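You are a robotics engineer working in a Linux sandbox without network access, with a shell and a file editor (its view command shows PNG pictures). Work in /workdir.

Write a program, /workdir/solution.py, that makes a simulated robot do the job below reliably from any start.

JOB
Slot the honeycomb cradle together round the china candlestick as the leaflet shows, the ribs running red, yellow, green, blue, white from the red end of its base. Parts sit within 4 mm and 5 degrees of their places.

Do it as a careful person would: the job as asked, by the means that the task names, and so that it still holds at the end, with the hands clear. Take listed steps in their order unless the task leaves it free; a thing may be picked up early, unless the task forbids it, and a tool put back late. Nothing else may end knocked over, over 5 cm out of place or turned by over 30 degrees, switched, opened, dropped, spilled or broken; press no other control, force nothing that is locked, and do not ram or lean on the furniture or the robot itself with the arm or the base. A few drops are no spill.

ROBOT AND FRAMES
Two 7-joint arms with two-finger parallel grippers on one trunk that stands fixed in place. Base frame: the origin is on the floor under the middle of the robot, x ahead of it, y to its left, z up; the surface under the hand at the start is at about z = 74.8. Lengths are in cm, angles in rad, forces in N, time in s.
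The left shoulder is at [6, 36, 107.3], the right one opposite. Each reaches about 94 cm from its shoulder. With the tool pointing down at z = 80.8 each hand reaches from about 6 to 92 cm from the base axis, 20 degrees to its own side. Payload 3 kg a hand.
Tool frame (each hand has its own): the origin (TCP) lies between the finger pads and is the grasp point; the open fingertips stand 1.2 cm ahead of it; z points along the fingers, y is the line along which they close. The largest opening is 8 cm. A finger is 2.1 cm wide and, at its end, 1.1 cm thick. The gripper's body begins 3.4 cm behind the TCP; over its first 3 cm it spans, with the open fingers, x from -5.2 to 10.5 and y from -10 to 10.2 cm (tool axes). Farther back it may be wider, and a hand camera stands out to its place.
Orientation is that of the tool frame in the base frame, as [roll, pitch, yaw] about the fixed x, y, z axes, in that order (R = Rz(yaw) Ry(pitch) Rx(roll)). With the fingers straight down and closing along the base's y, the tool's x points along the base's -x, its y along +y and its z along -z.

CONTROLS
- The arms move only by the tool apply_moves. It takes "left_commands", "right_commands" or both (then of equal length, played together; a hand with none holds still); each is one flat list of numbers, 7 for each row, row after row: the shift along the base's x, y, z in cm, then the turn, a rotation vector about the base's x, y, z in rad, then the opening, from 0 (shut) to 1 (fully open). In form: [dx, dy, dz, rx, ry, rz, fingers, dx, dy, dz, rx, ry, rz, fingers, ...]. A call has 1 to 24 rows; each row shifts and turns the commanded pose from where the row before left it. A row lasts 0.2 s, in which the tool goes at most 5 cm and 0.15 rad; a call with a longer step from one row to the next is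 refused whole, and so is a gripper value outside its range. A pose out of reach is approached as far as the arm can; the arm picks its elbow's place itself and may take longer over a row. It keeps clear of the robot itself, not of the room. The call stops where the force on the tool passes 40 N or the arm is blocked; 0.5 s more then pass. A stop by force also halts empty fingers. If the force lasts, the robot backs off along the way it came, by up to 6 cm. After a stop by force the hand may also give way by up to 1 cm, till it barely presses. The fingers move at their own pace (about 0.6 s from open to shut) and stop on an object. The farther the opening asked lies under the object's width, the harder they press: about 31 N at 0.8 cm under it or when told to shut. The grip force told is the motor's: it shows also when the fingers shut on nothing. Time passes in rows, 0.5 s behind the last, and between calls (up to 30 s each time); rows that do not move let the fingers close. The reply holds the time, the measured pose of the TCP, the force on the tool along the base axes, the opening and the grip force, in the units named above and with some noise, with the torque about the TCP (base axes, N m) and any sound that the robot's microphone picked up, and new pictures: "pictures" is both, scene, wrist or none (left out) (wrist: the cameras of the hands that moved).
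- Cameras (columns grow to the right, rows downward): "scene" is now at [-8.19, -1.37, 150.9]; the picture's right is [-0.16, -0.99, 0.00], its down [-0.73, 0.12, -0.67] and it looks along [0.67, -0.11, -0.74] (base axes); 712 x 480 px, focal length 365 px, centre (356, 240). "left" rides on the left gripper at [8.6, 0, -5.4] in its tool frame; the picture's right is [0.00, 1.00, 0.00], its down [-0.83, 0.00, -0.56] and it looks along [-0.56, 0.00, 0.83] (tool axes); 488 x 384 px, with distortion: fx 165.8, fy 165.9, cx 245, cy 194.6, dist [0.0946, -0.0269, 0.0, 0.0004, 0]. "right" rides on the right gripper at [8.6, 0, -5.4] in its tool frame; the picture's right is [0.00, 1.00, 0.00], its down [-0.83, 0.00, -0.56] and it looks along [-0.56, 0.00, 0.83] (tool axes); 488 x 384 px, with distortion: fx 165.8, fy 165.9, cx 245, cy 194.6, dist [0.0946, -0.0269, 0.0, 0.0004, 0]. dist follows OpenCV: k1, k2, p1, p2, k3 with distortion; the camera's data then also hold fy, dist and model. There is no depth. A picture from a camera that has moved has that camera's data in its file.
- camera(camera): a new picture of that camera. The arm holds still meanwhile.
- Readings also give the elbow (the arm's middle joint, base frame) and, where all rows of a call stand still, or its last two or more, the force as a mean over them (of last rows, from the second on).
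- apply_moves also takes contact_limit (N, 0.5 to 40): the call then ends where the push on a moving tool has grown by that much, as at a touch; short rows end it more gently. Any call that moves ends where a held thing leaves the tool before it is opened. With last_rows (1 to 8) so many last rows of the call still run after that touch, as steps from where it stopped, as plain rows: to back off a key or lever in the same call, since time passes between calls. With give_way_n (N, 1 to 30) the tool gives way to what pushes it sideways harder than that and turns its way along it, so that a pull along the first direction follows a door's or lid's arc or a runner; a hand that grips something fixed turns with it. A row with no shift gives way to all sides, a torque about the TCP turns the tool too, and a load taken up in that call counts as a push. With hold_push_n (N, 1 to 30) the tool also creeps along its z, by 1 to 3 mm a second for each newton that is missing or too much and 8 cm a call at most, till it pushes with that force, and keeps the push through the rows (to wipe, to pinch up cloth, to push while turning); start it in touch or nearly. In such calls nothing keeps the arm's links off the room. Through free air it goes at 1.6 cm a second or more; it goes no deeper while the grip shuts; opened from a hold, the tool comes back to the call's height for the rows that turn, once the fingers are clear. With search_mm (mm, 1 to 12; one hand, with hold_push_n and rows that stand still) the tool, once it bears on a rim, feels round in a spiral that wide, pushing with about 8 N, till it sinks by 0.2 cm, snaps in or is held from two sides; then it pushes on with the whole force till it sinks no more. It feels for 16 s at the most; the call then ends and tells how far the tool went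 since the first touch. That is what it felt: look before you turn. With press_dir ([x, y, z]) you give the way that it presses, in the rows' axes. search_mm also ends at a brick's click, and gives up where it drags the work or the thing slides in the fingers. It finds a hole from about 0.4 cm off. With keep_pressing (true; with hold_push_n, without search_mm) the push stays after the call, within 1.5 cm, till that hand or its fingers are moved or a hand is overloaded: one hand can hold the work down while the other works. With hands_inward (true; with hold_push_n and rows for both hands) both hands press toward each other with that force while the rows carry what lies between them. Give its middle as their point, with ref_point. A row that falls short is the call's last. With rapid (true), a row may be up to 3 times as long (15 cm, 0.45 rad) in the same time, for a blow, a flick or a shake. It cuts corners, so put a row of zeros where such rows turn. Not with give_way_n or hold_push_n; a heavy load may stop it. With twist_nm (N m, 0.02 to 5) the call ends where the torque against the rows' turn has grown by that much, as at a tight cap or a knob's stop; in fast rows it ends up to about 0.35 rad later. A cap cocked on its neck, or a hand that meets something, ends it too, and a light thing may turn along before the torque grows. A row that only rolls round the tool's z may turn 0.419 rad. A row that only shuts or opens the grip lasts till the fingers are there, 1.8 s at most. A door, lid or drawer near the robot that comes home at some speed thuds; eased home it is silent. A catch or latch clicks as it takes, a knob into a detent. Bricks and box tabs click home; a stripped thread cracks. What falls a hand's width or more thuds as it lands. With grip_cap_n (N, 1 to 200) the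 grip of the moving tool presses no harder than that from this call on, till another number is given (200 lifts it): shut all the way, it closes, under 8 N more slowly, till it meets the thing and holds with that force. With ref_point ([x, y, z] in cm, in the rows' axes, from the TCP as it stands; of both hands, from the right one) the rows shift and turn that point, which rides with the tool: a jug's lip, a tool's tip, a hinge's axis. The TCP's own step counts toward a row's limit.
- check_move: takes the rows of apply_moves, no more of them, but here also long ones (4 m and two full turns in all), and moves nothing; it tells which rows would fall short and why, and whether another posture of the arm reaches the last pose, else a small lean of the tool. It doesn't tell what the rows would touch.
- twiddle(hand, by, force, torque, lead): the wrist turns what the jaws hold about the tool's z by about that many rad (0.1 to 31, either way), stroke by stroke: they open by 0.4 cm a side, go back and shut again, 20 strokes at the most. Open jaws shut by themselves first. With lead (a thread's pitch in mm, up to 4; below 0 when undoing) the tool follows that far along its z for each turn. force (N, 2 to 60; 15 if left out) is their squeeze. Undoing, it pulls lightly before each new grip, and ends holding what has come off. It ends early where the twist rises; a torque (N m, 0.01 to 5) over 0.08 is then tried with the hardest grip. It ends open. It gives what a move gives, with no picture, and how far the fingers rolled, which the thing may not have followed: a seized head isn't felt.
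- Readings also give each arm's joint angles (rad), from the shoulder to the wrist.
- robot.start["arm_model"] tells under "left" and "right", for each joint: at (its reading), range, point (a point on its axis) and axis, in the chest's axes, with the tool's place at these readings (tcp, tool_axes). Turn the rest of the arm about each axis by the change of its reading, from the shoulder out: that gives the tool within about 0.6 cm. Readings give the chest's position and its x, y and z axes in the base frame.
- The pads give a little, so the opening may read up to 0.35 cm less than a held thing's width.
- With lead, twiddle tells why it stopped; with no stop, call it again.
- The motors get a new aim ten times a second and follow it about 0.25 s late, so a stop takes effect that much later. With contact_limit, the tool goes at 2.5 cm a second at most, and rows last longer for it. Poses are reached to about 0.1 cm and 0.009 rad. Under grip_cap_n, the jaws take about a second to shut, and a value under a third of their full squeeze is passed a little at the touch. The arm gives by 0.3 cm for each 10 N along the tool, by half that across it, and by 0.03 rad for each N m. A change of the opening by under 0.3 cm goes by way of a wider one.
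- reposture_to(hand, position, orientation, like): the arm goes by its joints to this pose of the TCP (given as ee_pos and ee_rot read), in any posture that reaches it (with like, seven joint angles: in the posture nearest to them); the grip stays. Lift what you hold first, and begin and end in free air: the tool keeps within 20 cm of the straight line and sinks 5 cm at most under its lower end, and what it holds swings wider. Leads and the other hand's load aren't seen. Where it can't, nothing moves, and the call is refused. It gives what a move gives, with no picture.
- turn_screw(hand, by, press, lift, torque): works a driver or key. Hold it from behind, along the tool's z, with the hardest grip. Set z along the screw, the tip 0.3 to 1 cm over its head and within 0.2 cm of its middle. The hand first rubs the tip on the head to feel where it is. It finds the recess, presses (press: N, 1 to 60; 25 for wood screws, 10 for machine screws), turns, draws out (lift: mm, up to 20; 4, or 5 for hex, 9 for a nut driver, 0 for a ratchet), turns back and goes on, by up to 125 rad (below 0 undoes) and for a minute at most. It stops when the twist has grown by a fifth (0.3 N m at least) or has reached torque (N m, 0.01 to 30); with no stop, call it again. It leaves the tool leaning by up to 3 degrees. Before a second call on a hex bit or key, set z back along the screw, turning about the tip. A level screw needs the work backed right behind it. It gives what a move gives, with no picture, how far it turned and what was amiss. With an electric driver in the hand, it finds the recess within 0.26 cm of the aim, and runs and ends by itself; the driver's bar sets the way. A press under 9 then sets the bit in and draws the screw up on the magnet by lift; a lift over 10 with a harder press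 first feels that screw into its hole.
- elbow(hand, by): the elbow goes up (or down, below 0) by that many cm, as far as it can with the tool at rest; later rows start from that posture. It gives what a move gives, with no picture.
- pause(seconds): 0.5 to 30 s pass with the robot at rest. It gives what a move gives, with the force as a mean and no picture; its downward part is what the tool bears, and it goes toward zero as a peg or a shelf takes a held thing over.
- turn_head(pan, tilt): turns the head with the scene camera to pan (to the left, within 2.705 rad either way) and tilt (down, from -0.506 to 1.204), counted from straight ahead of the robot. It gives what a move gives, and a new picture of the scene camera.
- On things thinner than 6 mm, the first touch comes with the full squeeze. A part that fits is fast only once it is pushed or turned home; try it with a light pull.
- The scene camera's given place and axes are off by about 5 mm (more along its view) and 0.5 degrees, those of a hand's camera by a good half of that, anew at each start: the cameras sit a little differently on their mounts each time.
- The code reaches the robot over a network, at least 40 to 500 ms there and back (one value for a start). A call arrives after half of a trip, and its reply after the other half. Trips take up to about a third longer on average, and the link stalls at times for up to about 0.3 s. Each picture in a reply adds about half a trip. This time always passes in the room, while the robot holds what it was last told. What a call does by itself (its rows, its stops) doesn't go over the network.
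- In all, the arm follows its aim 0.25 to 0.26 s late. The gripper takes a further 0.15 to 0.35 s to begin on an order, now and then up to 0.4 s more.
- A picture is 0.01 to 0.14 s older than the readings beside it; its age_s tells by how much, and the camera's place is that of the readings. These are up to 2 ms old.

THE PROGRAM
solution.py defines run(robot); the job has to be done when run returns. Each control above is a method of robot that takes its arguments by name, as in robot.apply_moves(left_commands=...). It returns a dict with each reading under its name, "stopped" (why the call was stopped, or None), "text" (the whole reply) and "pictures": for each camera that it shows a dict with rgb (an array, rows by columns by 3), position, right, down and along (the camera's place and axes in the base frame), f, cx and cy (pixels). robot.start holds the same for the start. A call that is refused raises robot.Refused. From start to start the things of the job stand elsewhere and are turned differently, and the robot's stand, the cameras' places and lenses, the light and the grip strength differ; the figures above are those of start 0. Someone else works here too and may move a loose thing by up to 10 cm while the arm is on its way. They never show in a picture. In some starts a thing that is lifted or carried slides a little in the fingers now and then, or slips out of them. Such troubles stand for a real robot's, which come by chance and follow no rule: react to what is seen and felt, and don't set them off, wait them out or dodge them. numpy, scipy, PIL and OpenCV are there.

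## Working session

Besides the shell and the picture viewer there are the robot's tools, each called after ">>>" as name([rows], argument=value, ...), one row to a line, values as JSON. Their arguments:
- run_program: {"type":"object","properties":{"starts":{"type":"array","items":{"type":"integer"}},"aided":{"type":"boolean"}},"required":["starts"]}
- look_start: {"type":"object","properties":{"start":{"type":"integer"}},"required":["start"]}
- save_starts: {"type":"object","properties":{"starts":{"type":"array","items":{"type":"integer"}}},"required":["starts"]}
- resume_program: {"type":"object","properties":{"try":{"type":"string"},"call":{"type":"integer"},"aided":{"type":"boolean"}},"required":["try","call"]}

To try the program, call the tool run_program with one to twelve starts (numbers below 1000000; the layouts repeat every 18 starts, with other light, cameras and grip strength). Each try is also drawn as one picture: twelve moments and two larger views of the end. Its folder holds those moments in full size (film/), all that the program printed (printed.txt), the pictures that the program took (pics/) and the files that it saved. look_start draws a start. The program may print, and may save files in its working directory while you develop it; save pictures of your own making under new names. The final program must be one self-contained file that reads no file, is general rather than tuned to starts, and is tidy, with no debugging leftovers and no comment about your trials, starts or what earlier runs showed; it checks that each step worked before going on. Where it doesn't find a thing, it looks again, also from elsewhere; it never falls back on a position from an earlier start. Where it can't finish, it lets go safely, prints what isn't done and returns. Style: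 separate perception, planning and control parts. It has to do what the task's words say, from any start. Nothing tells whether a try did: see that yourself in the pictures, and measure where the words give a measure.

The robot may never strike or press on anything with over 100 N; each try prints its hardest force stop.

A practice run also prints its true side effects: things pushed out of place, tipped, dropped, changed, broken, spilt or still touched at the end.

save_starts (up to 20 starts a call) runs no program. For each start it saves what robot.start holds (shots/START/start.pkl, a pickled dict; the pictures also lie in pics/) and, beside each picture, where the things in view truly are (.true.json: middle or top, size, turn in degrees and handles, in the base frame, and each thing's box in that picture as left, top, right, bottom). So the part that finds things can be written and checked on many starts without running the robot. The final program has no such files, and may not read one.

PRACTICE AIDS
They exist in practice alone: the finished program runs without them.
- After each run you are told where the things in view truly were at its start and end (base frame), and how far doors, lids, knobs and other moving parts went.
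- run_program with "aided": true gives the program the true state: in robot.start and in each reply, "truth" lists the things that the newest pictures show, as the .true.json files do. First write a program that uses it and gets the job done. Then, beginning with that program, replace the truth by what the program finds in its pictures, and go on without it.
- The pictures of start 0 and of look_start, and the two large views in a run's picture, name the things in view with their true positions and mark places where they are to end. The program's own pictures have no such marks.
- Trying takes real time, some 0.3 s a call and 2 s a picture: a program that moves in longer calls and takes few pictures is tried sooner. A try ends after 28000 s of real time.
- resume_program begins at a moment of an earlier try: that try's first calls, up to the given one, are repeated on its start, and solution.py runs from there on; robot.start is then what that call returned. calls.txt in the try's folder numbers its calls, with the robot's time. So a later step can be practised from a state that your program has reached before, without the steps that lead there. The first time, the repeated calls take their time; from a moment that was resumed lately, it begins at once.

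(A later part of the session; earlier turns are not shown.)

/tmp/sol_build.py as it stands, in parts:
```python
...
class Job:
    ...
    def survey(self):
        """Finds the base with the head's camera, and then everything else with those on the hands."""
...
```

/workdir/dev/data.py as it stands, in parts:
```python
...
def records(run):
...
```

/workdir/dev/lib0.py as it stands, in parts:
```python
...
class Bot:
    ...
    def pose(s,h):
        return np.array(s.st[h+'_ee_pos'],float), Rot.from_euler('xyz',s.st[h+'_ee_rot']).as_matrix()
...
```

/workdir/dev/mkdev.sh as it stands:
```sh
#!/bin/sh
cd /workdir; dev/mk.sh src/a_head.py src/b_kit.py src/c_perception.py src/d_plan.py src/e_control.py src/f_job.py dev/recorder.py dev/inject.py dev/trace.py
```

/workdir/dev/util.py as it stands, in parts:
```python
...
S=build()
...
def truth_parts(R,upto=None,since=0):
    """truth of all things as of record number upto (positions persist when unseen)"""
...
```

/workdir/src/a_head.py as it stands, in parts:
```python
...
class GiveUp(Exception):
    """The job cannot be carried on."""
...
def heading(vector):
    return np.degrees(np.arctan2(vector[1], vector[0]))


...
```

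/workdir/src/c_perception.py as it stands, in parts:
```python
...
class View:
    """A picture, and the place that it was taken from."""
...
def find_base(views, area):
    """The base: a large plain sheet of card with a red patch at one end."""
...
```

```bash
cd /workdir; cat dev/data.py; cat > dev/inject.py <<'EOF'
INJECTION='''
def _assemble(self):
    self.survey()
    raise GiveUp("survey only")
Job.assemble=_assemble
Job.finish=lambda self:None
'''
EOF
dev/mkdev.sh
```

```text
"""Recorded pictures with the tool pose, opening and truth."""
import sys,pickle,cv2,numpy as np
from scipy.spatial.transform import Rotation
np.set_printoptions(suppress=True,linewidth=200,precision=2,legacy='1.25')
def records(run):
    L=pickle.load(open(f'/workdir/runs/{run}/log.pkl','rb')); st={}; out=[]
    for i,e in enumerate(L):
        st.update(e['reply'])
        for c,p in e['reply']['pictures'].items():
            r=dict(i=i,tag=e['tag'] or 'start',cam=c,pic=dict(p,rgb=cv2.imdecode(p['rgb'],1)),truth=e['reply'].get('truth'),tool=None,width=8)
            if c!='scene':
                T=np.eye(4); T[:3,3]=st[c+'_ee_pos']; T[:3,:3]=Rotation.from_euler('xyz',st[c+'_ee_rot']).as_matrix(); r['tool']=T; r['width']=st[c+'_grip_width']
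            out.append(r)
    return out
def build(*names):
    import types; m=types.ModuleType('sol'); sys.modules['sol']=m
    src='\n\n'.join(open(f'/workdir/src/{n}.py').read() for n in names or ('a_head','b_kit','c_perception','d_plan','e_control','f_job'))
    open('/tmp/sol_build.py','w').write(src); exec(compile(src,'/tmp/sol_build.py','exec'),m.__dict__); return m
RUNS=[f'008_start{s}' for s in (2,3,5,6,9,10,11,12,13,16)]+[f'007_start{s}' for s in (0,1,4,7,14,15)]
```

>>> run_program(starts=[48,49,50,51,52,53,54,55,56,57,58,59], aided=true)

```text
start 48: the program ran to its end; ended at 84 s after 68 calls; force stops 0; side effects: none; picture: runs/014_start48/film.png
truly, at the start (base frame, cm): slotted side wall middle [85.5, 16.5, 79.4], turned -90.0 degrees; slotted top rail middle [79.3, 16.5, 76.6], turned -90.0 degrees; slotted side wall middle [88.6, 16.5, 79.4], turned -90.0 degrees; slotted top rail middle [82.4, 16.5, 76.6], turned -90.0 degrees; red-taped lower rib middle [66.5, 15.7, 77.3], turned 0.0 degrees; yellow-taped lower rib middle [66.5, 25.6, 77.3], turned 0.0 degrees; green-taped lower rib middle [66.5, 12.4, 77.3], turned 0.0 degrees; blue-taped lower rib middle [66.5, 22.3, 77.3], turned 0.0 degrees; white-taped lower rib middle [66.5, 19.0, 77.3], turned 0.0 degrees; red-taped upper rib middle [66.5, -34.7, 77.4], turned 0.0 degrees; yellow-taped upper rib middle [66.5, -44.6, 77.4], turned 0.0 degrees; green-taped upper rib middle [66.5, -38.0, 77.4], turned 0.0 degrees; blue-taped upper rib middle [66.5, -31.4, 77.4], turned 0.0 degrees; white-taped upper rib middle [66.5, -41.3, 77.4], turned 0.0 degrees; china candlestick middle [81.5, -36.7, 78.3], turned -9.0 degrees; cradle base middle [68.3, -9.5, 76.3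], turned -90.0 degrees
truly, at the end (base frame, cm): slotted side wall middle [85.5, 16.5, 79.4], turned -90.0 degrees; slotted top rail middle [79.3, 16.5, 76.6], turned -90.0 degrees; slotted side wall middle [88.6, 16.5, 79.4], turned -90.0 degrees; slotted top rail middle [82.4, 16.5, 76.6], turned -90.0 degrees; red-taped lower rib middle [66.5, 15.7, 77.3], turned 0.0 degrees; yellow-taped lower rib middle [66.5, 25.6, 77.3], turned 0.0 degrees; green-taped lower rib middle [66.5, 12.4, 77.3], turned 0.0 degrees; blue-taped lower rib middle [66.5, 22.3, 77.3], turned 0.0 degrees; white-taped lower rib middle [66.5, 19.0, 77.3], turned 0.0 degrees; red-taped upper rib middle [66.5, -34.7, 77.4], turned 0.0 degrees; yellow-taped upper rib middle [66.5, -44.6, 77.4], turned 0.0 degrees; green-taped upper rib middle [66.5, -38.0, 77.4], turned 0.0 degrees; blue-taped upper rib middle [66.5, -31.4, 77.4], turned 0.0 degrees; white-taped upper rib middle [66.5, -41.3, 77.4], turned 0.0 degrees; china candlestick middle [81.5, -36.7, 78.3], turned -9.0 degrees; cradle base middle [68.3, -9.5, 76.3], turned -90.0 degrees
[] ['Stopped: survey only.  Not in place: side wall, side wall, red lower rib, yellow lower rib, green lower rib, blue lower rib, white lower rib, candlestick, red upper rib, yellow upper rib, green upper '] 68 calls 95 s cpu

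start 49: the program ran to its end; ended at 90 s after 67 calls; force stops 0; side effects: none; picture: runs/014_start49/film.png
truly, at the start (base frame, cm): slotted side wall middle [75.6, 16.5, 79.4], turned -90.0 degrees; slotted top rail middle [69.4, 16.5, 76.6], turned -90.0 degrees; slotted side wall middle [78.7, 16.5, 79.4], turned -90.0 degrees; slotted top rail middle [72.5, 16.5, 76.6], turned -90.0 degrees; red-taped lower rib middle [56.5, 15.7, 77.3], turned 0.0 degrees; yellow-taped lower rib middle [56.5, 25.6, 77.3], turned 0.0 degrees; green-taped lower rib middle [56.5, 12.4, 77.3], turned 0.0 degrees; blue-taped lower rib middle [56.5, 22.3, 77.3], turned 0.0 degrees; white-taped lower rib middle [56.5, 19.0, 77.3], turned 0.0 degrees; red-taped upper rib middle [56.5, -34.7, 77.4], turned 0.0 degrees; yellow-taped upper rib middle [56.5, -44.6, 77.4], turned 0.0 degrees; green-taped upper rib middle [56.5, -38.0, 77.4], turned 0.0 degrees; blue-taped upper rib middle [56.5, -31.4, 77.4], turned 0.0 degrees; white-taped upper rib middle [56.5, -41.3, 77.4], turned 0.0 degrees; china candlestick middle [71.5, -36.7, 78.3], turned -9.0 degrees; cradle base middle [58.3, -9.5, 76.3], turned -90.0 degrees
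truly, at the end (base frame, cm): slotted side wall middle [75.6, 16.5, 79.4], turned -90.0 degrees; slotted top rail middle [69.4, 16.5, 76.6], turned -90.0 degrees; slotted side wall middle [78.7, 16.5, 79.4], turned -90.0 degrees; slotted top rail middle [72.5, 16.5, 76.6], turned -90.0 degrees; red-taped lower rib middle [56.5, 15.7, 77.3], turned 0.0 degrees; yellow-taped lower rib middle [56.5, 25.6, 77.3], turned 0.0 degrees; green-taped lower rib middle [56.5, 12.4, 77.3], turned 0.0 degrees; blue-taped lower rib middle [56.5, 22.3, 77.3], turned 0.0 degrees; white-taped lower rib middle [56.5, 19.0, 77.3], turned 0.0 degrees; red-taped upper rib middle [56.5, -34.7, 77.4], turned 0.0 degrees; yellow-taped upper rib middle [56.5, -44.6, 77.4], turned 0.0 degrees; green-taped upper rib middle [56.5, -38.0, 77.4], turned 0.0 degrees; blue-taped upper rib middle [56.5, -31.4, 77.4], turned 0.0 degrees; white-taped upper rib middle [56.5, -41.3, 77.4], turned 0.0 degrees; china candlestick middle [71.5, -36.7, 78.3], turned -9.0 degrees; cradle base middle [58.3, -9.5, 76.3], turned -90.0 degrees
[] ['Stopped: survey only.  Not in place: side wall, side wall, red lower rib, yellow lower rib, green lower rib, blue lower rib, white lower rib, candlestick, red upper rib, yellow upper rib, green upper '] 67 calls 88 s cpu

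start 50: the program ran to its end; ended at 89 s after 67 calls; force stops 0; side effects: none; picture: runs/014_start50/film.png
truly, at the start (base frame, cm): slotted side wall middle [80.6, 11.5, 79.4], turned -90.0 degrees; slotted top rail middle [74.4, 11.5, 76.6], turned -90.0 degrees; slotted side wall middle [83.7, 11.5, 79.4], turned -90.0 degrees; slotted top rail middle [77.5, 11.5, 76.6], turned -90.0 degrees; red-taped lower rib middle [61.5, 10.7, 77.3], turned 0.0 degrees; yellow-taped lower rib middle [61.5, 20.6, 77.3], turned 0.0 degrees; green-taped lower rib middle [61.5, 7.4, 77.3], turned 0.0 degrees; blue-taped lower rib middle [61.5, 17.3, 77.3], turned 0.0 degrees; white-taped lower rib middle [61.5, 14.0, 77.3], turned 0.0 degrees; red-taped upper rib middle [61.5, -39.7, 77.4], turned 0.0 degrees; yellow-taped upper rib middle [61.5, -49.6, 77.4], turned 0.0 degrees; green-taped upper rib middle [61.5, -43.0, 77.4], turned 0.0 degrees; blue-taped upper rib middle [61.5, -36.4, 77.4], turned 0.0 degrees; white-taped upper rib middle [61.5, -46.3, 77.4], turned 0.0 degrees; china candlestick middle [76.5, -41.7, 78.3], turned -9.0 degrees; cradle base middle [63.3, -14.5, 76.3], turned -90.0 degrees
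truly, at the end (base frame, cm): slotted side wall middle [80.6, 11.5, 79.4], turned -90.0 degrees; slotted top rail middle [74.4, 11.5, 76.6], turned -90.0 degrees; slotted side wall middle [83.7, 11.5, 79.4], turned -90.0 degrees; slotted top rail middle [77.5, 11.5, 76.6], turned -90.0 degrees; red-taped lower rib middle [61.5, 10.7, 77.3], turned 0.0 degrees; yellow-taped lower rib middle [61.5, 20.6, 77.3], turned 0.0 degrees; green-taped lower rib middle [61.5, 7.4, 77.3], turned 0.0 degrees; blue-taped lower rib middle [61.5, 17.3, 77.3], turned 0.0 degrees; white-taped lower rib middle [61.5, 14.0, 77.3], turned 0.0 degrees; red-taped upper rib middle [61.5, -39.7, 77.4], turned 0.0 degrees; yellow-taped upper rib middle [61.5, -49.6, 77.4], turned 0.0 degrees; green-taped upper rib middle [61.5, -43.0, 77.4], turned 0.0 degrees; blue-taped upper rib middle [61.5, -36.4, 77.4], turned 0.0 degrees; white-taped upper rib middle [61.5, -46.3, 77.4], turned 0.0 degrees; china candlestick middle [76.5, -41.7, 78.3], turned -9.0 degrees; cradle base middle [63.3, -14.5, 76.3], turned -90.0 degrees
[] ['Stopped: survey only.  Not in place: side wall, side wall, red lower rib, yellow lower rib, green lower rib, blue lower rib, white lower rib, candlestick, red upper rib, yellow upper rib, green upper '] 67 calls 89 s cpu

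start 51: the program ran to its end; ended at 82 s after 67 calls; force stops 0; side effects: none; picture: runs/014_start51/film.png
truly, at the start (base frame, cm): slotted side wall middle [80.5, 21.5, 79.4], turned -90.0 degrees; slotted top rail middle [74.3, 21.5, 76.6], turned -90.0 degrees; slotted side wall middle [83.6, 21.5, 79.4], turned -90.0 degrees; slotted top rail middle [77.4, 21.5, 76.6], turned -90.0 degrees; red-taped lower rib middle [61.5, 20.7, 77.3], turned 0.0 degrees; yellow-taped lower rib middle [61.5, 30.6, 77.3], turned 0.0 degrees; green-taped lower rib middle [61.5, 17.4, 77.3], turned 0.0 degrees; blue-taped lower rib middle [61.5, 27.3, 77.3], turned 0.0 degrees; white-taped lower rib middle [61.5, 24.0, 77.3], turned 0.0 degrees; red-taped upper rib middle [61.5, -29.7, 77.4], turned 0.0 degrees; yellow-taped upper rib middle [61.5, -39.6, 77.4], turned 0.0 degrees; green-taped upper rib middle [61.5, -33.0, 77.4], turned 0.0 degrees; blue-taped upper rib middle [61.5, -26.4, 77.4], turned 0.0 degrees; white-taped upper rib middle [61.5, -36.3, 77.4], turned 0.0 degrees; china candlestick middle [76.5, -31.7, 78.3], turned -9.0 degrees; cradle base middle [63.3, -4.5, 76.3], turned -90.0 degrees
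truly, at the end (base frame, cm): slotted side wall middle [80.5, 21.5, 79.4], turned -90.0 degrees; slotted top rail middle [74.3, 21.5, 76.6], turned -90.0 degrees; slotted side wall middle [83.6, 21.5, 79.4], turned -90.0 degrees; slotted top rail middle [77.4, 21.5, 76.6], turned -90.0 degrees; red-taped lower rib middle [61.5, 20.7, 77.3], turned 0.0 degrees; yellow-taped lower rib middle [61.5, 30.6, 77.3], turned 0.0 degrees; green-taped lower rib middle [61.5, 17.4, 77.3], turned 0.0 degrees; blue-taped lower rib middle [61.5, 27.3, 77.3], turned 0.0 degrees; white-taped lower rib middle [61.5, 24.0, 77.3], turned 0.0 degrees; red-taped upper rib middle [61.5, -29.7, 77.4], turned 0.0 degrees; yellow-taped upper rib middle [61.5, -39.6, 77.4], turned 0.0 degrees; green-taped upper rib middle [61.5, -33.0, 77.4], turned 0.0 degrees; blue-taped upper rib middle [61.5, -26.4, 77.4], turned 0.0 degrees; white-taped upper rib middle [61.5, -36.3, 77.4], turned 0.0 degrees; china candlestick middle [76.5, -31.7, 78.3], turned -9.0 degrees; cradle base middle [63.3, -4.5, 76.3], turned -90.0 degrees
[] ['Stopped: survey only.  Not in place: side wall, side wall, red lower rib, yellow lower rib, green lower rib, blue lower rib, white lower rib, candlestick, red upper rib, yellow upper rib, green upper '] 67 calls 94 s cpu

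start 52: the program ran to its end; ended at 74 s after 67 calls; force stops 0; side effects: none; picture: runs/014_start52/film.png
truly, at the start (base frame, cm): slotted side wall middle [85.6, 26.5, 79.4], turned -90.0 degrees; slotted top rail middle [79.4, 26.5, 76.6], turned -90.0 degrees; slotted side wall middle [88.7, 26.5, 79.4], turned -90.0 degrees; slotted top rail middle [82.5, 26.5, 76.6], turned -90.0 degrees; red-taped lower rib middle [66.5, 25.7, 77.3], turned 0.0 degrees; yellow-taped lower rib middle [66.5, 35.6, 77.3], turned 0.0 degrees; green-taped lower rib middle [66.5, 22.4, 77.3], turned 0.0 degrees; blue-taped lower rib middle [66.5, 32.3, 77.3], turned 0.0 degrees; white-taped lower rib middle [66.5, 29.0, 77.3], turned 0.0 degrees; red-taped upper rib middle [66.5, -24.7, 77.4], turned 0.0 degrees; yellow-taped upper rib middle [66.5, -34.6, 77.4], turned 0.0 degrees; green-taped upper rib middle [66.5, -28.0, 77.4], turned 0.0 degrees; blue-taped upper rib middle [66.5, -21.4, 77.4], turned 0.0 degrees; white-taped upper rib middle [66.5, -31.3, 77.4], turned 0.0 degrees; china candlestick middle [81.5, -26.7, 78.3], turned -9.0 degrees; cradle base middle [68.3, 0.5, 76.3], turned -90.0 degrees
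truly, at the end (base frame, cm): slotted side wall middle [85.6, 26.5, 79.4], turned -90.0 degrees; slotted top rail middle [79.4, 26.5, 76.6], turned -90.0 degrees; slotted side wall middle [88.7, 26.5, 79.4], turned -90.0 degrees; slotted top rail middle [82.5, 26.5, 76.6], turned -90.0 degrees; red-taped lower rib middle [66.5, 25.7, 77.3], turned 0.0 degrees; yellow-taped lower rib middle [66.5, 35.6, 77.3], turned 0.0 degrees; green-taped lower rib middle [66.5, 22.4, 77.3], turned 0.0 degrees; blue-taped lower rib middle [66.5, 32.3, 77.3], turned 0.0 degrees; white-taped lower rib middle [66.5, 29.0, 77.3], turned 0.0 degrees; red-taped upper rib middle [66.5, -24.7, 77.4], turned 0.0 degrees; yellow-taped upper rib middle [66.5, -34.6, 77.4], turned 0.0 degrees; green-taped upper rib middle [66.5, -28.0, 77.4], turned 0.0 degrees; blue-taped upper rib middle [66.5, -21.4, 77.4], turned 0.0 degrees; white-taped upper rib middle [66.5, -31.3, 77.4], turned 0.0 degrees; china candlestick middle [81.5, -26.7, 78.3], turned -9.0 degrees; cradle base middle [68.3, 0.5, 76.3], turned -90.0 degrees
[] ['Stopped: survey only.  Not in place: side wall, side wall, red lower rib, yellow lower rib, green lower rib, blue lower rib, white lower rib, candlestick, red upper rib, yellow upper rib, green upper '] 67 calls 81 s cpu

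start 53: the program ran to its end; ended at 77 s after 67 calls; force stops 0; side effects: none; picture: runs/014_start53/film.png
truly, at the start (base frame, cm): slotted side wall middle [75.5, 26.5, 79.4], turned -90.0 degrees; slotted top rail middle [69.3, 26.5, 76.6], turned -90.0 degrees; slotted side wall middle [78.6, 26.5, 79.4], turned -90.0 degrees; slotted top rail middle [72.4, 26.5, 76.6], turned -90.0 degrees; red-taped lower rib middle [56.5, 25.7, 77.3], turned 0.0 degrees; yellow-taped lower rib middle [56.5, 35.6, 77.3], turned 0.0 degrees; green-taped lower rib middle [56.5, 22.4, 77.3], turned 0.0 degrees; blue-taped lower rib middle [56.5, 32.3, 77.3], turned 0.0 degrees; white-taped lower rib middle [56.5, 29.0, 77.3], turned 0.0 degrees; red-taped upper rib middle [56.5, -24.7, 77.4], turned 0.0 degrees; yellow-taped upper rib middle [56.5, -34.6, 77.4], turned 0.0 degrees; green-taped upper rib middle [56.5, -28.0, 77.4], turned 0.0 degrees; blue-taped upper rib middle [56.5, -21.4, 77.4], turned 0.0 degrees; white-taped upper rib middle [56.5, -31.3, 77.4], turned 0.0 degrees; china candlestick middle [71.5, -26.7, 78.3], turned -9.0 degrees; cradle base middle [58.3, 0.5, 76.3], turned -90.0 degrees
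truly, at the end (base frame, cm): slotted side wall middle [75.5, 26.5, 79.4], turned -90.0 degrees; slotted top rail middle [69.3, 26.5, 76.6], turned -90.0 degrees; slotted side wall middle [78.6, 26.5, 79.4], turned -90.0 degrees; slotted top rail middle [72.4, 26.5, 76.6], turned -90.0 degrees; red-taped lower rib middle [56.5, 25.7, 77.3], turned 0.0 degrees; yellow-taped lower rib middle [56.5, 35.6, 77.3], turned 0.0 degrees; green-taped lower rib middle [56.5, 22.4, 77.3], turned 0.0 degrees; blue-taped lower rib middle [56.5, 32.3, 77.3], turned 0.0 degrees; white-taped lower rib middle [56.5, 29.0, 77.3], turned 0.0 degrees; red-taped upper rib middle [56.5, -24.7, 77.4], turned 0.0 degrees; yellow-taped upper rib middle [56.5, -34.6, 77.4], turned 0.0 degrees; green-taped upper rib middle [56.5, -28.0, 77.4], turned 0.0 degrees; blue-taped upper rib middle [56.5, -21.4, 77.4], turned 0.0 degrees; white-taped upper rib middle [56.5, -31.3, 77.4], turned 0.0 degrees; china candlestick middle [71.5, -26.7, 78.3], turned -9.0 degrees; cradle base middle [58.3, 0.5, 76.3], turned -90.0 degrees
[] ['Stopped: survey only.  Not in place: side wall, side wall, red lower rib, yellow lower rib, green lower rib, blue lower rib, white lower rib, candlestick, red upper rib, yellow upper rib, green upper '] 67 calls 99 s cpu

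start 54: the program ran to its end; ended at 77 s after 67 calls; force stops 0; side effects: none; picture: runs/014_start54/film.png
truly, at the start (base frame, cm): slotted side wall middle [75.5, 16.5, 79.4], turned -90.0 degrees; slotted top rail middle [89.9, 11.2, 75.8], turned 107.0 degrees; slotted side wall middle [78.6, 16.5, 79.4], turned -90.0 degrees; slotted top rail middle [72.4, 16.5, 76.6], turned -90.0 degrees; red-taped lower rib middle [56.5, 15.7, 77.3], turned 0.0 degrees; yellow-taped lower rib middle [56.5, 25.6, 77.3], turned 0.0 degrees; green-taped lower rib middle [56.5, 12.4, 77.3], turned 0.0 degrees; blue-taped lower rib middle [56.5, 22.3, 77.3], turned 0.0 degrees; white-taped lower rib middle [56.5, 19.0, 77.3], turned 0.0 degrees; red-taped upper rib middle [56.5, -34.7, 77.4], turned 0.0 degrees; yellow-taped upper rib middle [56.5, -44.6, 77.4], turned 0.0 degrees; green-taped upper rib middle [56.5, -38.0, 77.4], turned 0.0 degrees; blue-taped upper rib middle [56.5, -31.4, 77.4], turned 0.0 degrees; white-taped upper rib middle [56.5, -41.3, 77.4], turned 0.0 degrees; china candlestick middle [71.5, -36.7, 78.3], turned -9.0 degrees; cradle base middle [58.3, -9.5, 76.3], turned -90.0 degrees
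truly, at the end (base frame, cm): slotted side wall middle [75.5, 16.5, 79.4], turned -90.0 degrees; slotted top rail middle [89.9, 11.2, 75.8], turned 107.0 degrees; slotted side wall middle [78.6, 16.5, 79.4], turned -90.0 degrees; slotted top rail middle [72.4, 16.5, 76.6], turned -90.0 degrees; red-taped lower rib middle [56.5, 15.7, 77.3], turned 0.0 degrees; yellow-taped lower rib middle [56.5, 25.6, 77.3], turned 0.0 degrees; green-taped lower rib middle [56.5, 12.4, 77.3], turned 0.0 degrees; blue-taped lower rib middle [56.5, 22.3, 77.3], turned 0.0 degrees; white-taped lower rib middle [56.5, 19.0, 77.3], turned 0.0 degrees; red-taped upper rib middle [56.5, -34.7, 77.4], turned 0.0 degrees; yellow-taped upper rib middle [56.5, -44.6, 77.4], turned 0.0 degrees; green-taped upper rib middle [56.5, -38.0, 77.4], turned 0.0 degrees; blue-taped upper rib middle [56.5, -31.4, 77.4], turned 0.0 degrees; white-taped upper rib middle [56.5, -41.3, 77.4], turned 0.0 degrees; china candlestick middle [71.5, -36.7, 78.3], turned -9.0 degrees; cradle base middle [58.3, -9.5, 76.3], turned -90.0 degrees
[] ['Stopped: survey only.  Not in place: side wall, side wall, red lower rib, yellow lower rib, green lower rib, blue lower rib, white lower rib, candlestick, red upper rib, yellow upper rib, green upper '] 67 calls 95 s cpu

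start 55: the program ran to its end; ended at 84 s after 68 calls; force stops 0; side effects: none; picture: runs/014_start55/film.png
truly, at the start (base frame, cm): slotted side wall middle [85.5, 11.5, 79.4], turned -90.0 degrees; slotted top rail middle [79.3, 11.5, 76.6], turned -90.0 degrees; slotted side wall middle [88.6, 11.5, 79.4], turned -90.0 degrees; slotted top rail middle [82.4, 11.5, 76.6], turned -90.0 degrees; red-taped lower rib middle [66.5, 10.7, 77.3], turned 0.0 degrees; yellow-taped lower rib middle [66.5, 20.6, 77.3], turned 0.0 degrees; green-taped lower rib middle [66.5, 7.4, 77.3], turned 0.0 degrees; blue-taped lower rib middle [66.5, 17.3, 77.3], turned 0.0 degrees; white-taped lower rib middle [66.5, 14.0, 77.3], turned 0.0 degrees; red-taped upper rib middle [66.5, -39.7, 77.4], turned 0.0 degrees; yellow-taped upper rib middle [66.5, -49.6, 77.4], turned 0.0 degrees; green-taped upper rib middle [66.5, -43.0, 77.4], turned 0.0 degrees; blue-taped upper rib middle [66.5, -36.4, 77.4], turned 0.0 degrees; white-taped upper rib middle [66.5, -46.3, 77.4], turned 0.0 degrees; china candlestick middle [81.5, -41.7, 78.3], turned -9.0 degrees; cradle base middle [68.3, -14.5, 76.3], turned -90.0 degrees
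truly, at the end (base frame, cm): slotted side wall middle [85.5, 11.5, 79.4], turned -90.0 degrees; slotted top rail middle [79.3, 11.5, 76.6], turned -90.0 degrees; slotted side wall middle [88.6, 11.5, 79.4], turned -90.0 degrees; slotted top rail middle [82.4, 11.5, 76.6], turned -90.0 degrees; red-taped lower rib middle [66.5, 10.7, 77.3], turned 0.0 degrees; yellow-taped lower rib middle [66.5, 20.6, 77.3], turned 0.0 degrees; green-taped lower rib middle [66.5, 7.4, 77.3], turned 0.0 degrees; blue-taped lower rib middle [66.5, 17.3, 77.3], turned 0.0 degrees; white-taped lower rib middle [66.5, 14.0, 77.3], turned 0.0 degrees; red-taped upper rib middle [66.5, -39.7, 77.4], turned 0.0 degrees; yellow-taped upper rib middle [66.5, -49.6, 77.4], turned 0.0 degrees; green-taped upper rib middle [66.5, -43.0, 77.4], turned 0.0 degrees; blue-taped upper rib middle [66.5, -36.4, 77.4], turned 0.0 degrees; white-taped upper rib middle [66.5, -46.3, 77.4], turned 0.0 degrees; china candlestick middle [81.5, -41.7, 78.3], turned -9.0 degrees; cradle base middle [68.3, -14.5, 76.3], turned -90.0 degrees
[] ['Stopped: survey only.  Not in place: side wall, side wall, red lower rib, yellow lower rib, green lower rib, blue lower rib, white lower rib, candlestick, red upper rib, yellow upper rib, green upper '] 68 calls 100 s cpu

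start 56: the program ran to its end; ended at 70 s after 67 calls; force stops 0; side effects: none; picture: runs/014_start56/film.png
truly, at the start (base frame, cm): slotted side wall middle [80.6, 16.5, 79.4], turned -90.0 degrees; slotted top rail middle [74.4, 16.5, 76.6], turned -90.0 degrees; slotted side wall middle [83.7, 16.5, 79.4], turned -90.0 degrees; slotted top rail middle [77.5, 16.5, 76.6], turned -90.0 degrees; red-taped lower rib middle [61.5, 15.7, 77.3], turned 0.0 degrees; yellow-taped lower rib middle [61.5, 25.6, 77.3], turned 0.0 degrees; green-taped lower rib middle [61.5, 12.4, 77.3], turned 0.0 degrees; blue-taped lower rib middle [61.5, 22.3, 77.3], turned 0.0 degrees; white-taped lower rib middle [61.5, 19.0, 77.3], turned 0.0 degrees; red-taped upper rib middle [61.5, -34.7, 77.4], turned 0.0 degrees; yellow-taped upper rib middle [61.5, -44.6, 77.4], turned 0.0 degrees; green-taped upper rib middle [61.5, -38.0, 77.4], turned 0.0 degrees; blue-taped upper rib middle [61.5, -31.4, 77.4], turned 0.0 degrees; white-taped upper rib middle [61.5, -41.3, 77.4], turned 0.0 degrees; china candlestick middle [76.5, -36.7, 78.3], turned -9.0 degrees; cradle base middle [63.3, -9.5, 76.3], turned -90.0 degrees
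truly, at the end (base frame, cm): slotted side wall middle [80.6, 16.5, 79.4], turned -90.0 degrees; slotted top rail middle [74.4, 16.5, 76.6], turned -90.0 degrees; slotted side wall middle [83.7, 16.5, 79.4], turned -90.0 degrees; slotted top rail middle [77.5, 16.5, 76.6], turned -90.0 degrees; red-taped lower rib middle [61.5, 15.7, 77.3], turned 0.0 degrees; yellow-taped lower rib middle [61.5, 25.6, 77.3], turned 0.0 degrees; green-taped lower rib middle [61.5, 12.4, 77.3], turned 0.0 degrees; blue-taped lower rib middle [61.5, 22.3, 77.3], turned 0.0 degrees; white-taped lower rib middle [61.5, 19.0, 77.3], turned 0.0 degrees; red-taped upper rib middle [61.5, -34.7, 77.4], turned 0.0 degrees; yellow-taped upper rib middle [61.5, -44.6, 77.4], turned 0.0 degrees; green-taped upper rib middle [61.5, -38.0, 77.4], turned 0.0 degrees; blue-taped upper rib middle [61.5, -31.4, 77.4], turned 0.0 degrees; white-taped upper rib middle [61.5, -41.3, 77.4], turned 0.0 degrees; china candlestick middle [76.5, -36.7, 78.3], turned -9.0 degrees; cradle base middle [63.3, -9.5, 76.3], turned -90.0 degrees
[] ['Stopped: survey only.  Not in place: side wall, side wall, red lower rib, yellow lower rib, green lower rib, blue lower rib, white lower rib, candlestick, red upper rib, yellow upper rib, green upper '] 67 calls 81 s cpu

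start 57: the program ran to its end; ended at 78 s after 67 calls; force stops 0; side effects: none; picture: runs/014_start57/film.png
truly, at the start (base frame, cm): slotted side wall middle [75.5, 26.5, 79.4], turned -90.0 degrees; slotted top rail middle [74.5, 0.7, 75.8], turned 74.0 degrees; slotted side wall middle [78.6, 26.5, 79.4], turned -90.0 degrees; slotted top rail middle [60.9, 39.9, 75.8], turned -174.0 degrees; red-taped lower rib middle [56.5, 25.7, 77.3], turned 0.0 degrees; yellow-taped lower rib middle [56.5, 35.6, 77.3], turned 0.0 degrees; green-taped lower rib middle [56.5, 22.4, 77.3], turned 0.0 degrees; blue-taped lower rib middle [56.5, 32.3, 77.3], turned 0.0 degrees; white-taped lower rib middle [56.5, 29.0, 77.3], turned 0.0 degrees; red-taped upper rib middle [56.5, -24.7, 77.4], turned 0.0 degrees; yellow-taped upper rib middle [56.5, -34.6, 77.4], turned 0.0 degrees; green-taped upper rib middle [56.5, -28.0, 77.4], turned 0.0 degrees; blue-taped upper rib middle [56.5, -21.4, 77.4], turned 0.0 degrees; white-taped upper rib middle [56.5, -31.3, 77.4], turned 0.0 degrees; china candlestick middle [71.5, -26.7, 78.3], turned -9.0 degrees; cradle base middle [58.3, 0.5, 76.3], turned -90.0 degrees
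truly, at the end (base frame, cm): slotted side wall middle [75.5, 26.5, 79.4], turned -90.0 degrees; slotted top rail middle [74.5, 0.7, 75.8], turned 74.0 degrees; slotted side wall middle [78.6, 26.5, 79.4], turned -90.0 degrees; slotted top rail middle [60.9, 39.9, 75.8], turned -174.0 degrees; red-taped lower rib middle [56.5, 25.7, 77.3], turned 0.0 degrees; yellow-taped lower rib middle [56.5, 35.6, 77.3], turned 0.0 degrees; green-taped lower rib middle [56.5, 22.4, 77.3], turned 0.0 degrees; blue-taped lower rib middle [56.5, 32.3, 77.3], turned 0.0 degrees; white-taped lower rib middle [56.5, 29.0, 77.3], turned 0.0 degrees; red-taped upper rib middle [56.5, -24.7, 77.4], turned 0.0 degrees; yellow-taped upper rib middle [56.5, -34.6, 77.4], turned 0.0 degrees; green-taped upper rib middle [56.5, -28.0, 77.4], turned 0.0 degrees; blue-taped upper rib middle [56.5, -21.4, 77.4], turned 0.0 degrees; white-taped upper rib middle [56.5, -31.3, 77.4], turned 0.0 degrees; china candlestick middle [71.5, -26.7, 78.3], turned -9.0 degrees; cradle base middle [58.3, 0.5, 76.3], turned -90.0 degrees
[] ['Stopped: survey only.  Not in place: side wall, side wall, red lower rib, yellow lower rib, green lower rib, blue lower rib, white lower rib, candlestick, red upper rib, yellow upper rib, green upper '] 67 calls 79 s cpu

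start 58: the program ran to its end; ended at 75 s after 67 calls; force stops 0; side effects: none; picture: runs/014_start58/film.png
truly, at the start (base frame, cm): slotted side wall middle [85.6, 21.5, 79.4], turned -90.0 degrees; slotted top rail middle [79.4, 21.5, 76.6], turned -90.0 degrees; slotted side wall middle [88.7, 21.5, 79.4], turned -90.0 degrees; slotted top rail middle [82.5, 21.5, 76.6], turned -90.0 degrees; red-taped lower rib middle [66.5, 20.7, 77.3], turned 0.0 degrees; yellow-taped lower rib middle [66.5, 30.6, 77.3], turned 0.0 degrees; green-taped lower rib middle [66.5, 17.4, 77.3], turned 0.0 degrees; blue-taped lower rib middle [66.5, 27.3, 77.3], turned 0.0 degrees; white-taped lower rib middle [66.5, 24.0, 77.3], turned 0.0 degrees; red-taped upper rib middle [66.5, -29.7, 77.4], turned 0.0 degrees; yellow-taped upper rib middle [66.5, -39.6, 77.4], turned 0.0 degrees; green-taped upper rib middle [66.5, -33.0, 77.4], turned 0.0 degrees; blue-taped upper rib middle [66.5, -26.4, 77.4], turned 0.0 degrees; white-taped upper rib middle [66.5, -36.3, 77.4], turned 0.0 degrees; china candlestick middle [81.5, -31.7, 78.3], turned -9.0 degrees; cradle base middle [68.3, -4.5, 76.3], turned -90.0 degrees
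truly, at the end (base frame, cm): slotted side wall middle [85.6, 21.5, 79.4], turned -90.0 degrees; slotted top rail middle [79.4, 21.5, 76.6], turned -90.0 degrees; slotted side wall middle [88.7, 21.5, 79.4], turned -90.0 degrees; slotted top rail middle [82.5, 21.5, 76.6], turned -90.0 degrees; red-taped lower rib middle [66.5, 20.7, 77.3], turned 0.0 degrees; yellow-taped lower rib middle [66.5, 30.6, 77.3], turned 0.0 degrees; green-taped lower rib middle [66.5, 17.4, 77.3], turned 0.0 degrees; blue-taped lower rib middle [66.5, 27.3, 77.3], turned 0.0 degrees; white-taped lower rib middle [66.5, 24.0, 77.3], turned 0.0 degrees; red-taped upper rib middle [66.5, -29.7, 77.4], turned 0.0 degrees; yellow-taped upper rib middle [66.5, -39.6, 77.4], turned 0.0 degrees; green-taped upper rib middle [66.5, -33.0, 77.4], turned 0.0 degrees; blue-taped upper rib middle [66.5, -26.4, 77.4], turned 0.0 degrees; white-taped upper rib middle [66.5, -36.3, 77.4], turned 0.0 degrees; china candlestick middle [81.5, -31.7, 78.3], turned -9.0 degrees; cradle base middle [68.3, -4.5, 76.3], turned -90.0 degrees
[] ['Stopped: survey only.  Not in place: side wall, side wall, red lower rib, yellow lower rib, green lower rib, blue lower rib, white lower rib, candlestick, red upper rib, yellow upper rib, green upper '] 67 calls 93 s cpu

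start 59: the program ran to its end; ended at 66 s after 67 calls; force stops 0; side effects: none; picture: runs/014_start59/film.png
truly, at the start (base frame, cm): slotted side wall middle [75.6, 16.5, 79.4], turned -90.0 degrees; slotted top rail middle [69.4, 16.5, 76.6], turned -90.0 degrees; slotted side wall middle [78.7, 16.5, 79.4], turned -90.0 degrees; slotted top rail middle [72.5, 16.5, 76.6], turned -90.0 degrees; red-taped lower rib middle [56.5, 15.7, 77.3], turned 0.0 degrees; yellow-taped lower rib middle [56.5, 25.6, 77.3], turned 0.0 degrees; green-taped lower rib middle [56.5, 12.4, 77.3], turned 0.0 degrees; blue-taped lower rib middle [56.5, 22.3, 77.3], turned 0.0 degrees; white-taped lower rib middle [56.5, 19.0, 77.3], turned 0.0 degrees; red-taped upper rib middle [56.5, -34.7, 77.4], turned 0.0 degrees; yellow-taped upper rib middle [56.5, -44.6, 77.4], turned 0.0 degrees; green-taped upper rib middle [56.5, -38.0, 77.4], turned 0.0 degrees; blue-taped upper rib middle [56.5, -31.4, 77.4], turned 0.0 degrees; white-taped upper rib middle [56.5, -41.3, 77.4], turned 0.0 degrees; china candlestick middle [71.5, -36.7, 78.3], turned -9.0 degrees; leaflet middle [89.3, -24.2, 87.3], turned -93.0 degrees
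truly, at the end (base frame, cm): slotted side wall middle [75.6, 16.5, 79.4], turned -90.0 degrees; slotted top rail middle [69.4, 16.5, 76.6], turned -90.0 degrees; slotted side wall middle [78.7, 16.5, 79.4], turned -90.0 degrees; slotted top rail middle [72.5, 16.5, 76.6], turned -90.0 degrees; red-taped lower rib middle [56.5, 15.7, 77.3], turned 0.0 degrees; yellow-taped lower rib middle [56.5, 25.6, 77.3], turned 0.0 degrees; green-taped lower rib middle [56.5, 12.4, 77.3], turned 0.0 degrees; blue-taped lower rib middle [56.5, 22.3, 77.3], turned 0.0 degrees; white-taped lower rib middle [56.5, 19.0, 77.3], turned 0.0 degrees; red-taped upper rib middle [56.5, -34.7, 77.4], turned 0.0 degrees; yellow-taped upper rib middle [56.5, -44.6, 77.4], turned 0.0 degrees; green-taped upper rib middle [56.5, -38.0, 77.4], turned 0.0 degrees; blue-taped upper rib middle [56.5, -31.4, 77.4], turned 0.0 degrees; white-taped upper rib middle [56.5, -41.3, 77.4], turned 0.0 degrees; china candlestick middle [71.5, -36.7, 78.3], turned -9.0 degrees; cradle base middle [58.3, -9.5, 76.3], turned -90.0 degrees
[] ['Stopped: survey only.  Not in place: side wall, side wall, red lower rib, yellow lower rib, green lower rib, blue lower rib, white lower rib, candlestick, red upper rib, yellow upper rib, green upper '] 67 calls 87 s cpu
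```

```bash
cd /workdir; for d in runs/014_*; do echo $d; grep -E "survey (base|side|top|cand).*|mounts|no pose|!!!" $d/dev.txt | grep -v "^  #" | cut -c1-140; done
```

```text
runs/014_start48
   survey base true off [-2.1  -0.06 -0.05] yaw -90.0 -90.0 tilt 0 !!!
   survey side wall true off [-0.03 -0.04  0.07] yaw -90.0 90.1 tilt 0 
   survey side wall true off [-0.02 -0.04  0.08] yaw -90.0 89.9 tilt 0 
   survey candlestick true off [-0.05  0.01 -0.01] yaw -9.0 -89.9 tilt 90 
   survey top rail true off [-0.06 -0.03  0.12] yaw -90.0 90.1 tilt 0 
   survey top rail true off [-0.02 -3.25  0.12] yaw -90.0 90.0 tilt 0 !!!
   mounts [array([ 7.93, -0.19, -4.75]), array([ 8.76, -0.19, -5.7 ])]
runs/014_start49
   survey base true off [-0.94 -0.01  0.05] yaw -90.0 -90.1 tilt 0 !!!
   survey side wall true off [ 0.02 -0.01  0.14] yaw -90.0 90.1 tilt 0 
   survey side wall true off [0.06 0.03 0.12] yaw -90.0 89.9 tilt 0 
   survey candlestick true off [ 0.01  0.06 -0.  ] yaw -9.0 -90.0 tilt 90 
   survey top rail true off [ 0.04 -3.22  0.1 ] yaw -90.0 89.9 tilt 0 !!!
   survey top rail true off [0.03 0.05 0.14] yaw -90.0 90.0 tilt 0 
   mounts [array([ 8.27,  0.07, -4.78]), array([ 8.37,  0.19, -4.91])]
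runs/014_start50
   survey base true off [-0.01 -0.01 -0.04] yaw -90.0 -90.0 tilt 0 
   survey side wall true off [0.06 0.01 0.08] yaw -90.0 89.9 tilt 0 
   survey side wall true off [ 0.05 -0.01  0.04] yaw -90.0 90.2 tilt 0 
   survey candlestick true off [ 0.    0.04 -0.03] yaw -9.0 -90.1 tilt 90 
   survey top rail true off [0.04 0.06 0.11] yaw -90.0 90.1 tilt 0 
   survey top rail true off [0.05 0.03 0.13] yaw -90.0 90.0 tilt 0 
   mounts [array([ 8.83,  0.2 , -5.54]), array([ 8.41,  0.05, -5.45])]
runs/014_start51
   survey base true off [-0.02 -0.04 -0.06] yaw -90.0 -90.0 tilt 0 
   survey side wall true off [-0.05 -0.02  0.03] yaw -90.0 90.1 tilt 0 
   survey side wall true off [-0.01 -0.01 -0.  ] yaw -90.0 90.1 tilt 0 
   survey candlestick true off [-0.03  0.03  0.02] yaw -9.0 -89.8 tilt 90 
   survey top rail true off [-0.03 -0.04  0.06] yaw -90.0 90.0 tilt 0 
   survey top rail true off [-0.03  0.01  0.09] yaw -90.0 90.1 tilt 0 
   mounts [array([ 8.64,  0.2 , -5.62]), array([ 8.51, -0.29, -5.31])]
runs/014_start52
   survey base true off [-0.04 -0.05 -0.01] yaw -90.0 -90.0 tilt 0 
   survey side wall true off [ 0.01 -0.03  0.13] yaw -90.0 90.0 tilt 0 
   survey side wall true off [-0.01 -0.05 -0.01] yaw -90.0 90.0 tilt 0 
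   survey candlestick true off [-0.01  0.06  0.01] yaw -9.0 -90.2 tilt 90 
   survey top rail true off [-0.02  0.02  0.22] yaw -90.0 90.1 tilt 0 
   survey top rail true off [ 0.   -0.01  0.18] yaw -90.0 90.0 tilt 0 
   mounts [array([ 8.25,  0.07, -5.13]), array([ 8.6 ,  0.11, -5.56])]
runs/014_start53
   survey base true off [-0.01 -0.05 -0.06] yaw -90.0 -90.0 tilt 0 
   survey side wall true off [-0.04 -0.04  0.04] yaw -90.0 89.9 tilt 0 
   survey side wall true off [-0.06 -0.04 -0.13] yaw -90.0 90.1 tilt 0 
   survey candlestick true off [-0.01  0.03 -0.06] yaw -9.0 -90.1 tilt 90 
   survey top rail true off [-0.06 -0.04  0.1 ] yaw -90.0 90.0 tilt 0 
   survey top rail true off [-0.05 -0.01  0.1 ] yaw -90.0 90.0 tilt 0 
   mounts [array([ 8.67,  0.3 , -5.37]), array([ 8.7 ,  0.29, -5.33])]
runs/014_start54
   survey base true off [ 1.18 -0.03  0.06] yaw -90.0 -90.0 tilt 0 !!!
   survey side wall true off [-0.02 -0.06  0.05] yaw -90.0 90.1 tilt 0 
   survey side wall true off [-0.05 -0.07  0.08] yaw -90.0 90.1 tilt 0 
   survey candlestick true off [-0.02  0.02 -0.02] yaw -9.0 -90.1 tilt 90 
   survey top rail true off [ 0.06  0.04 -0.03] yaw 107.0 106.8 tilt 0 
   survey top rail true off [-0.03 -0.04  0.07] yaw -90.0 89.9 tilt 0 
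   mounts [array([ 8.43,  0.2 , -5.16]), array([ 8.29,  0.36, -5.1 ])]
runs/014_start55
   survey base true off [-0.02 -0.05  0.01] yaw -90.0 -90.0 tilt 0 
   survey side wall true off [-0.05 -0.06  0.08] yaw -90.0 90.1 tilt 0 
   survey side wall true off [-0.06 -0.03  0.1 ] yaw -90.0 90.0 tilt 0 
   survey candlestick true off [-0.01  0.03  0.04] yaw -9.0 -89.9 tilt 90 
   survey top rail true off [-0.06 -0.01  0.14] yaw -90.0 90.0 tilt 0 
   survey top rail true off [-0.06 -0.03  0.16] yaw -90.0 90.0 tilt 0 
   mounts [array([ 8.37, -0.13, -5.27]), array([ 8.71,  0.11, -5.7 ])]
runs/014_start56
   survey base true off [-0.03 -0.02 -0.05] yaw -90.0 -90.0 tilt 0 
   survey side wall true off [ 0.02 -0.03  0.13] yaw -90.0 90.1 tilt 0 
   survey side wall true off [ 0.05 -0.01  0.08] yaw -90.0 90.0 tilt 0 
   survey candlestick true off [-0.01  0.09  0.  ] yaw -9.0 -90.0 tilt 90 
   survey top rail true off [0.03 0.01 0.1 ] yaw -90.0 90.1 tilt 0 
   survey top rail true off [0.05 0.01 0.09] yaw -90.0 90.0 tilt 0 
   mounts [array([ 8.71, -0.08, -5.55]), array([ 8.31, -0.03, -4.84])]
runs/014_start57
   survey base true off [-0.03 -0.05 -0.08] yaw -90.0 -90.0 tilt 0 
   survey side wall true off [-0.03 -0.02  0.04] yaw -90.0 90.0 tilt 0 
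   survey side wall true off [-0.05 -0.05 -0.09] yaw -90.0 90.1 tilt 0 
   survey candlestick true off [-0.02  0.06 -0.02] yaw -9.0 -90.0 tilt 90 
   survey top rail true off [ 0.02  0.09 -0.11] yaw -174.0 5.6 tilt 0 
   survey top rail true off [-0.04 -0.08  0.06] yaw 74.0 74.5 tilt 0 
   mounts [array([ 8.81,  0.03, -5.37]), array([ 8.68,  0.04, -5.65])]
runs/014_start58
   survey base true off [-0.02 -0.02 -0.03] yaw -90.0 -90.0 tilt 0 
   survey side wall true off [ 0.03 -0.01  0.03] yaw -90.0 90.1 tilt 0 
   survey side wall true off [ 0.02 -0.    0.12] yaw -90.0 90.0 tilt 0 
   survey candlestick true off [-0.01  0.04  0.01] yaw -9.0 -90.1 tilt 90 
   survey top rail true off [0.03 0.01 0.11] yaw -90.0 90.1 tilt 0 
   survey top rail true off [0.04 0.04 0.11] yaw -90.0 90.1 tilt 0 
   mounts [array([ 8.96,  0.15, -5.78]), array([ 8.7 ,  0.16, -5.38])]
runs/014_start59
   survey base true off [-0.02 -0.02 -0.03] yaw -90.0 -90.0 tilt 0 
   survey side wall true off [ 0.03 -0.04  0.06] yaw -90.0 90.2 tilt 0 
   survey side wall true off [ 0.03 -0.02  0.11] yaw -90.0 90.0 tilt 0 
   survey candlestick true off [ 0.    0.06 -0.01] yaw -9.0 -90.1 tilt 90 
   survey top rail true off [0.02 0.01 0.12] yaw -90.0 90.0 tilt 0 
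   survey top rail true off [0.03 0.03 0.11] yaw -90.0 90.0 tilt 0 
   mounts [array([ 8.87, -0.17, -5.86]), array([ 8.36,  0.17, -5.32])]
```

```bash
cd /workdir; cat > dev/t_base.py <<'EOF'
import sys,time; sys.path.insert(0,'/workdir/dev')
from t_survey import *
for run in sys.argv[1:]:
    R=records(run); P=truth_parts(R); T=[p for p in P if p.kind=='base'][0]
    sc=[r for r in R if r['cam']=='scene' and r['tag']=='survey']
    V=S.View(sc[0]['pic']); base=S.find_base([V],S.WORK_AREA)
    print(run,len(sc),'scene base err',base.pose[:3,3]-T.pose[:3,3],round(S.heading(base.pose[:3,0]),1), 'cam',V.eye)
EOF
python3 dev/t_base.py $(ls runs | grep -E "^014|^013_start(3|4[0-7])"); python3 dev/logshow.py 014_start48 a 0.9 3 survey:0-8
```

```text
013_start37 1 scene base err [0.2 0.2 0. ] -90.0 cam [ -8.07  -1.44 151.62]
013_start38 1 scene base err [-0.4  0.2  0. ] -90.0 cam [ -8.19  -1.36 151.35]
013_start39 1 scene base err [0.  1.1 0. ] -90.0 cam [ -8.05  -0.1  151.39]
013_start40 1 scene base err [0.2 0.4 0. ] -90.0 cam [ -7.89  -0.63 151.73]
013_start41 1 scene base err [ 0.5 -0.2  0. ] -90.0 cam [ -8.26  -1.21 151.21]
013_start42 1 scene base err [-0.6  0.6  0. ] -90.0 cam [ -8.19   0.66 151.21]
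013_start43 1 scene base err [0.6 0.4 0. ] -90.0 cam [ -8.05  -1.13 151.53]
013_start44 1 scene base err [ 0.1 -0.1  0. ] -90.0 cam [ -8.03  -0.49 151.45]
013_start45 1 scene base err [0. 1. 0.] -90.0 cam [ -7.92  -0.94 151.74]
013_start46 1 scene base err [-0.2 -0.7  0. ] -90.0 cam [ -7.95   0.05 151.56]
013_start47 1 scene base err [-0.1  0.2  0. ] -90.0 cam [ -8.46   0.34 150.78]
014_start48 1 scene base err [2.9 0.1 0. ] -90.0 cam [ -7.93  -0.26 151.64]
014_start49 1 scene base err [2.2 0.3 0. ] -90.0 cam [ -8.08  -0.52 151.36]
014_start50 1 scene base err [0.1 0.1 0. ] -90.0 cam [ -7.97  -0.91 151.62]
014_start51 1 scene base err [1.1 1.5 0. ] -90.0 cam [ -8.14  -1.11 151.37]
014_start52 1 scene base err [-0.3  1.5  0. ] -90.0 cam [ -8.04  -0.5  151.44]
014_start53 1 scene base err [-0.5  0.5  0. ] -90.0 cam [ -8.09  -0.13 151.35]
014_start54 1 scene base err [-2.3 -0.1  0. ] -90.0 cam [ -8.2   -1.23 151.31]
014_start55 1 scene base err [0.5 0.3 0. ] -90.0 cam [ -8.24  -1.94 151.47]
014_start56 1 scene base err [-0.1  0.5  0. ] -90.0 cam [ -7.9   -0.38 151.69]
014_start57 1 scene base err [0.3 0.3 0. ] -90.0 cam [ -8.06  -0.07 151.38]
014_start58 1 scene base err [-0.3  0.1  0. ] -90.0 cam [ -7.84  -0.52 151.8 ]
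014_start59 1 scene base err [ 0.3 -0.3  0. ] -90.0 cam [ -8.13  -0.92 151.34]
```

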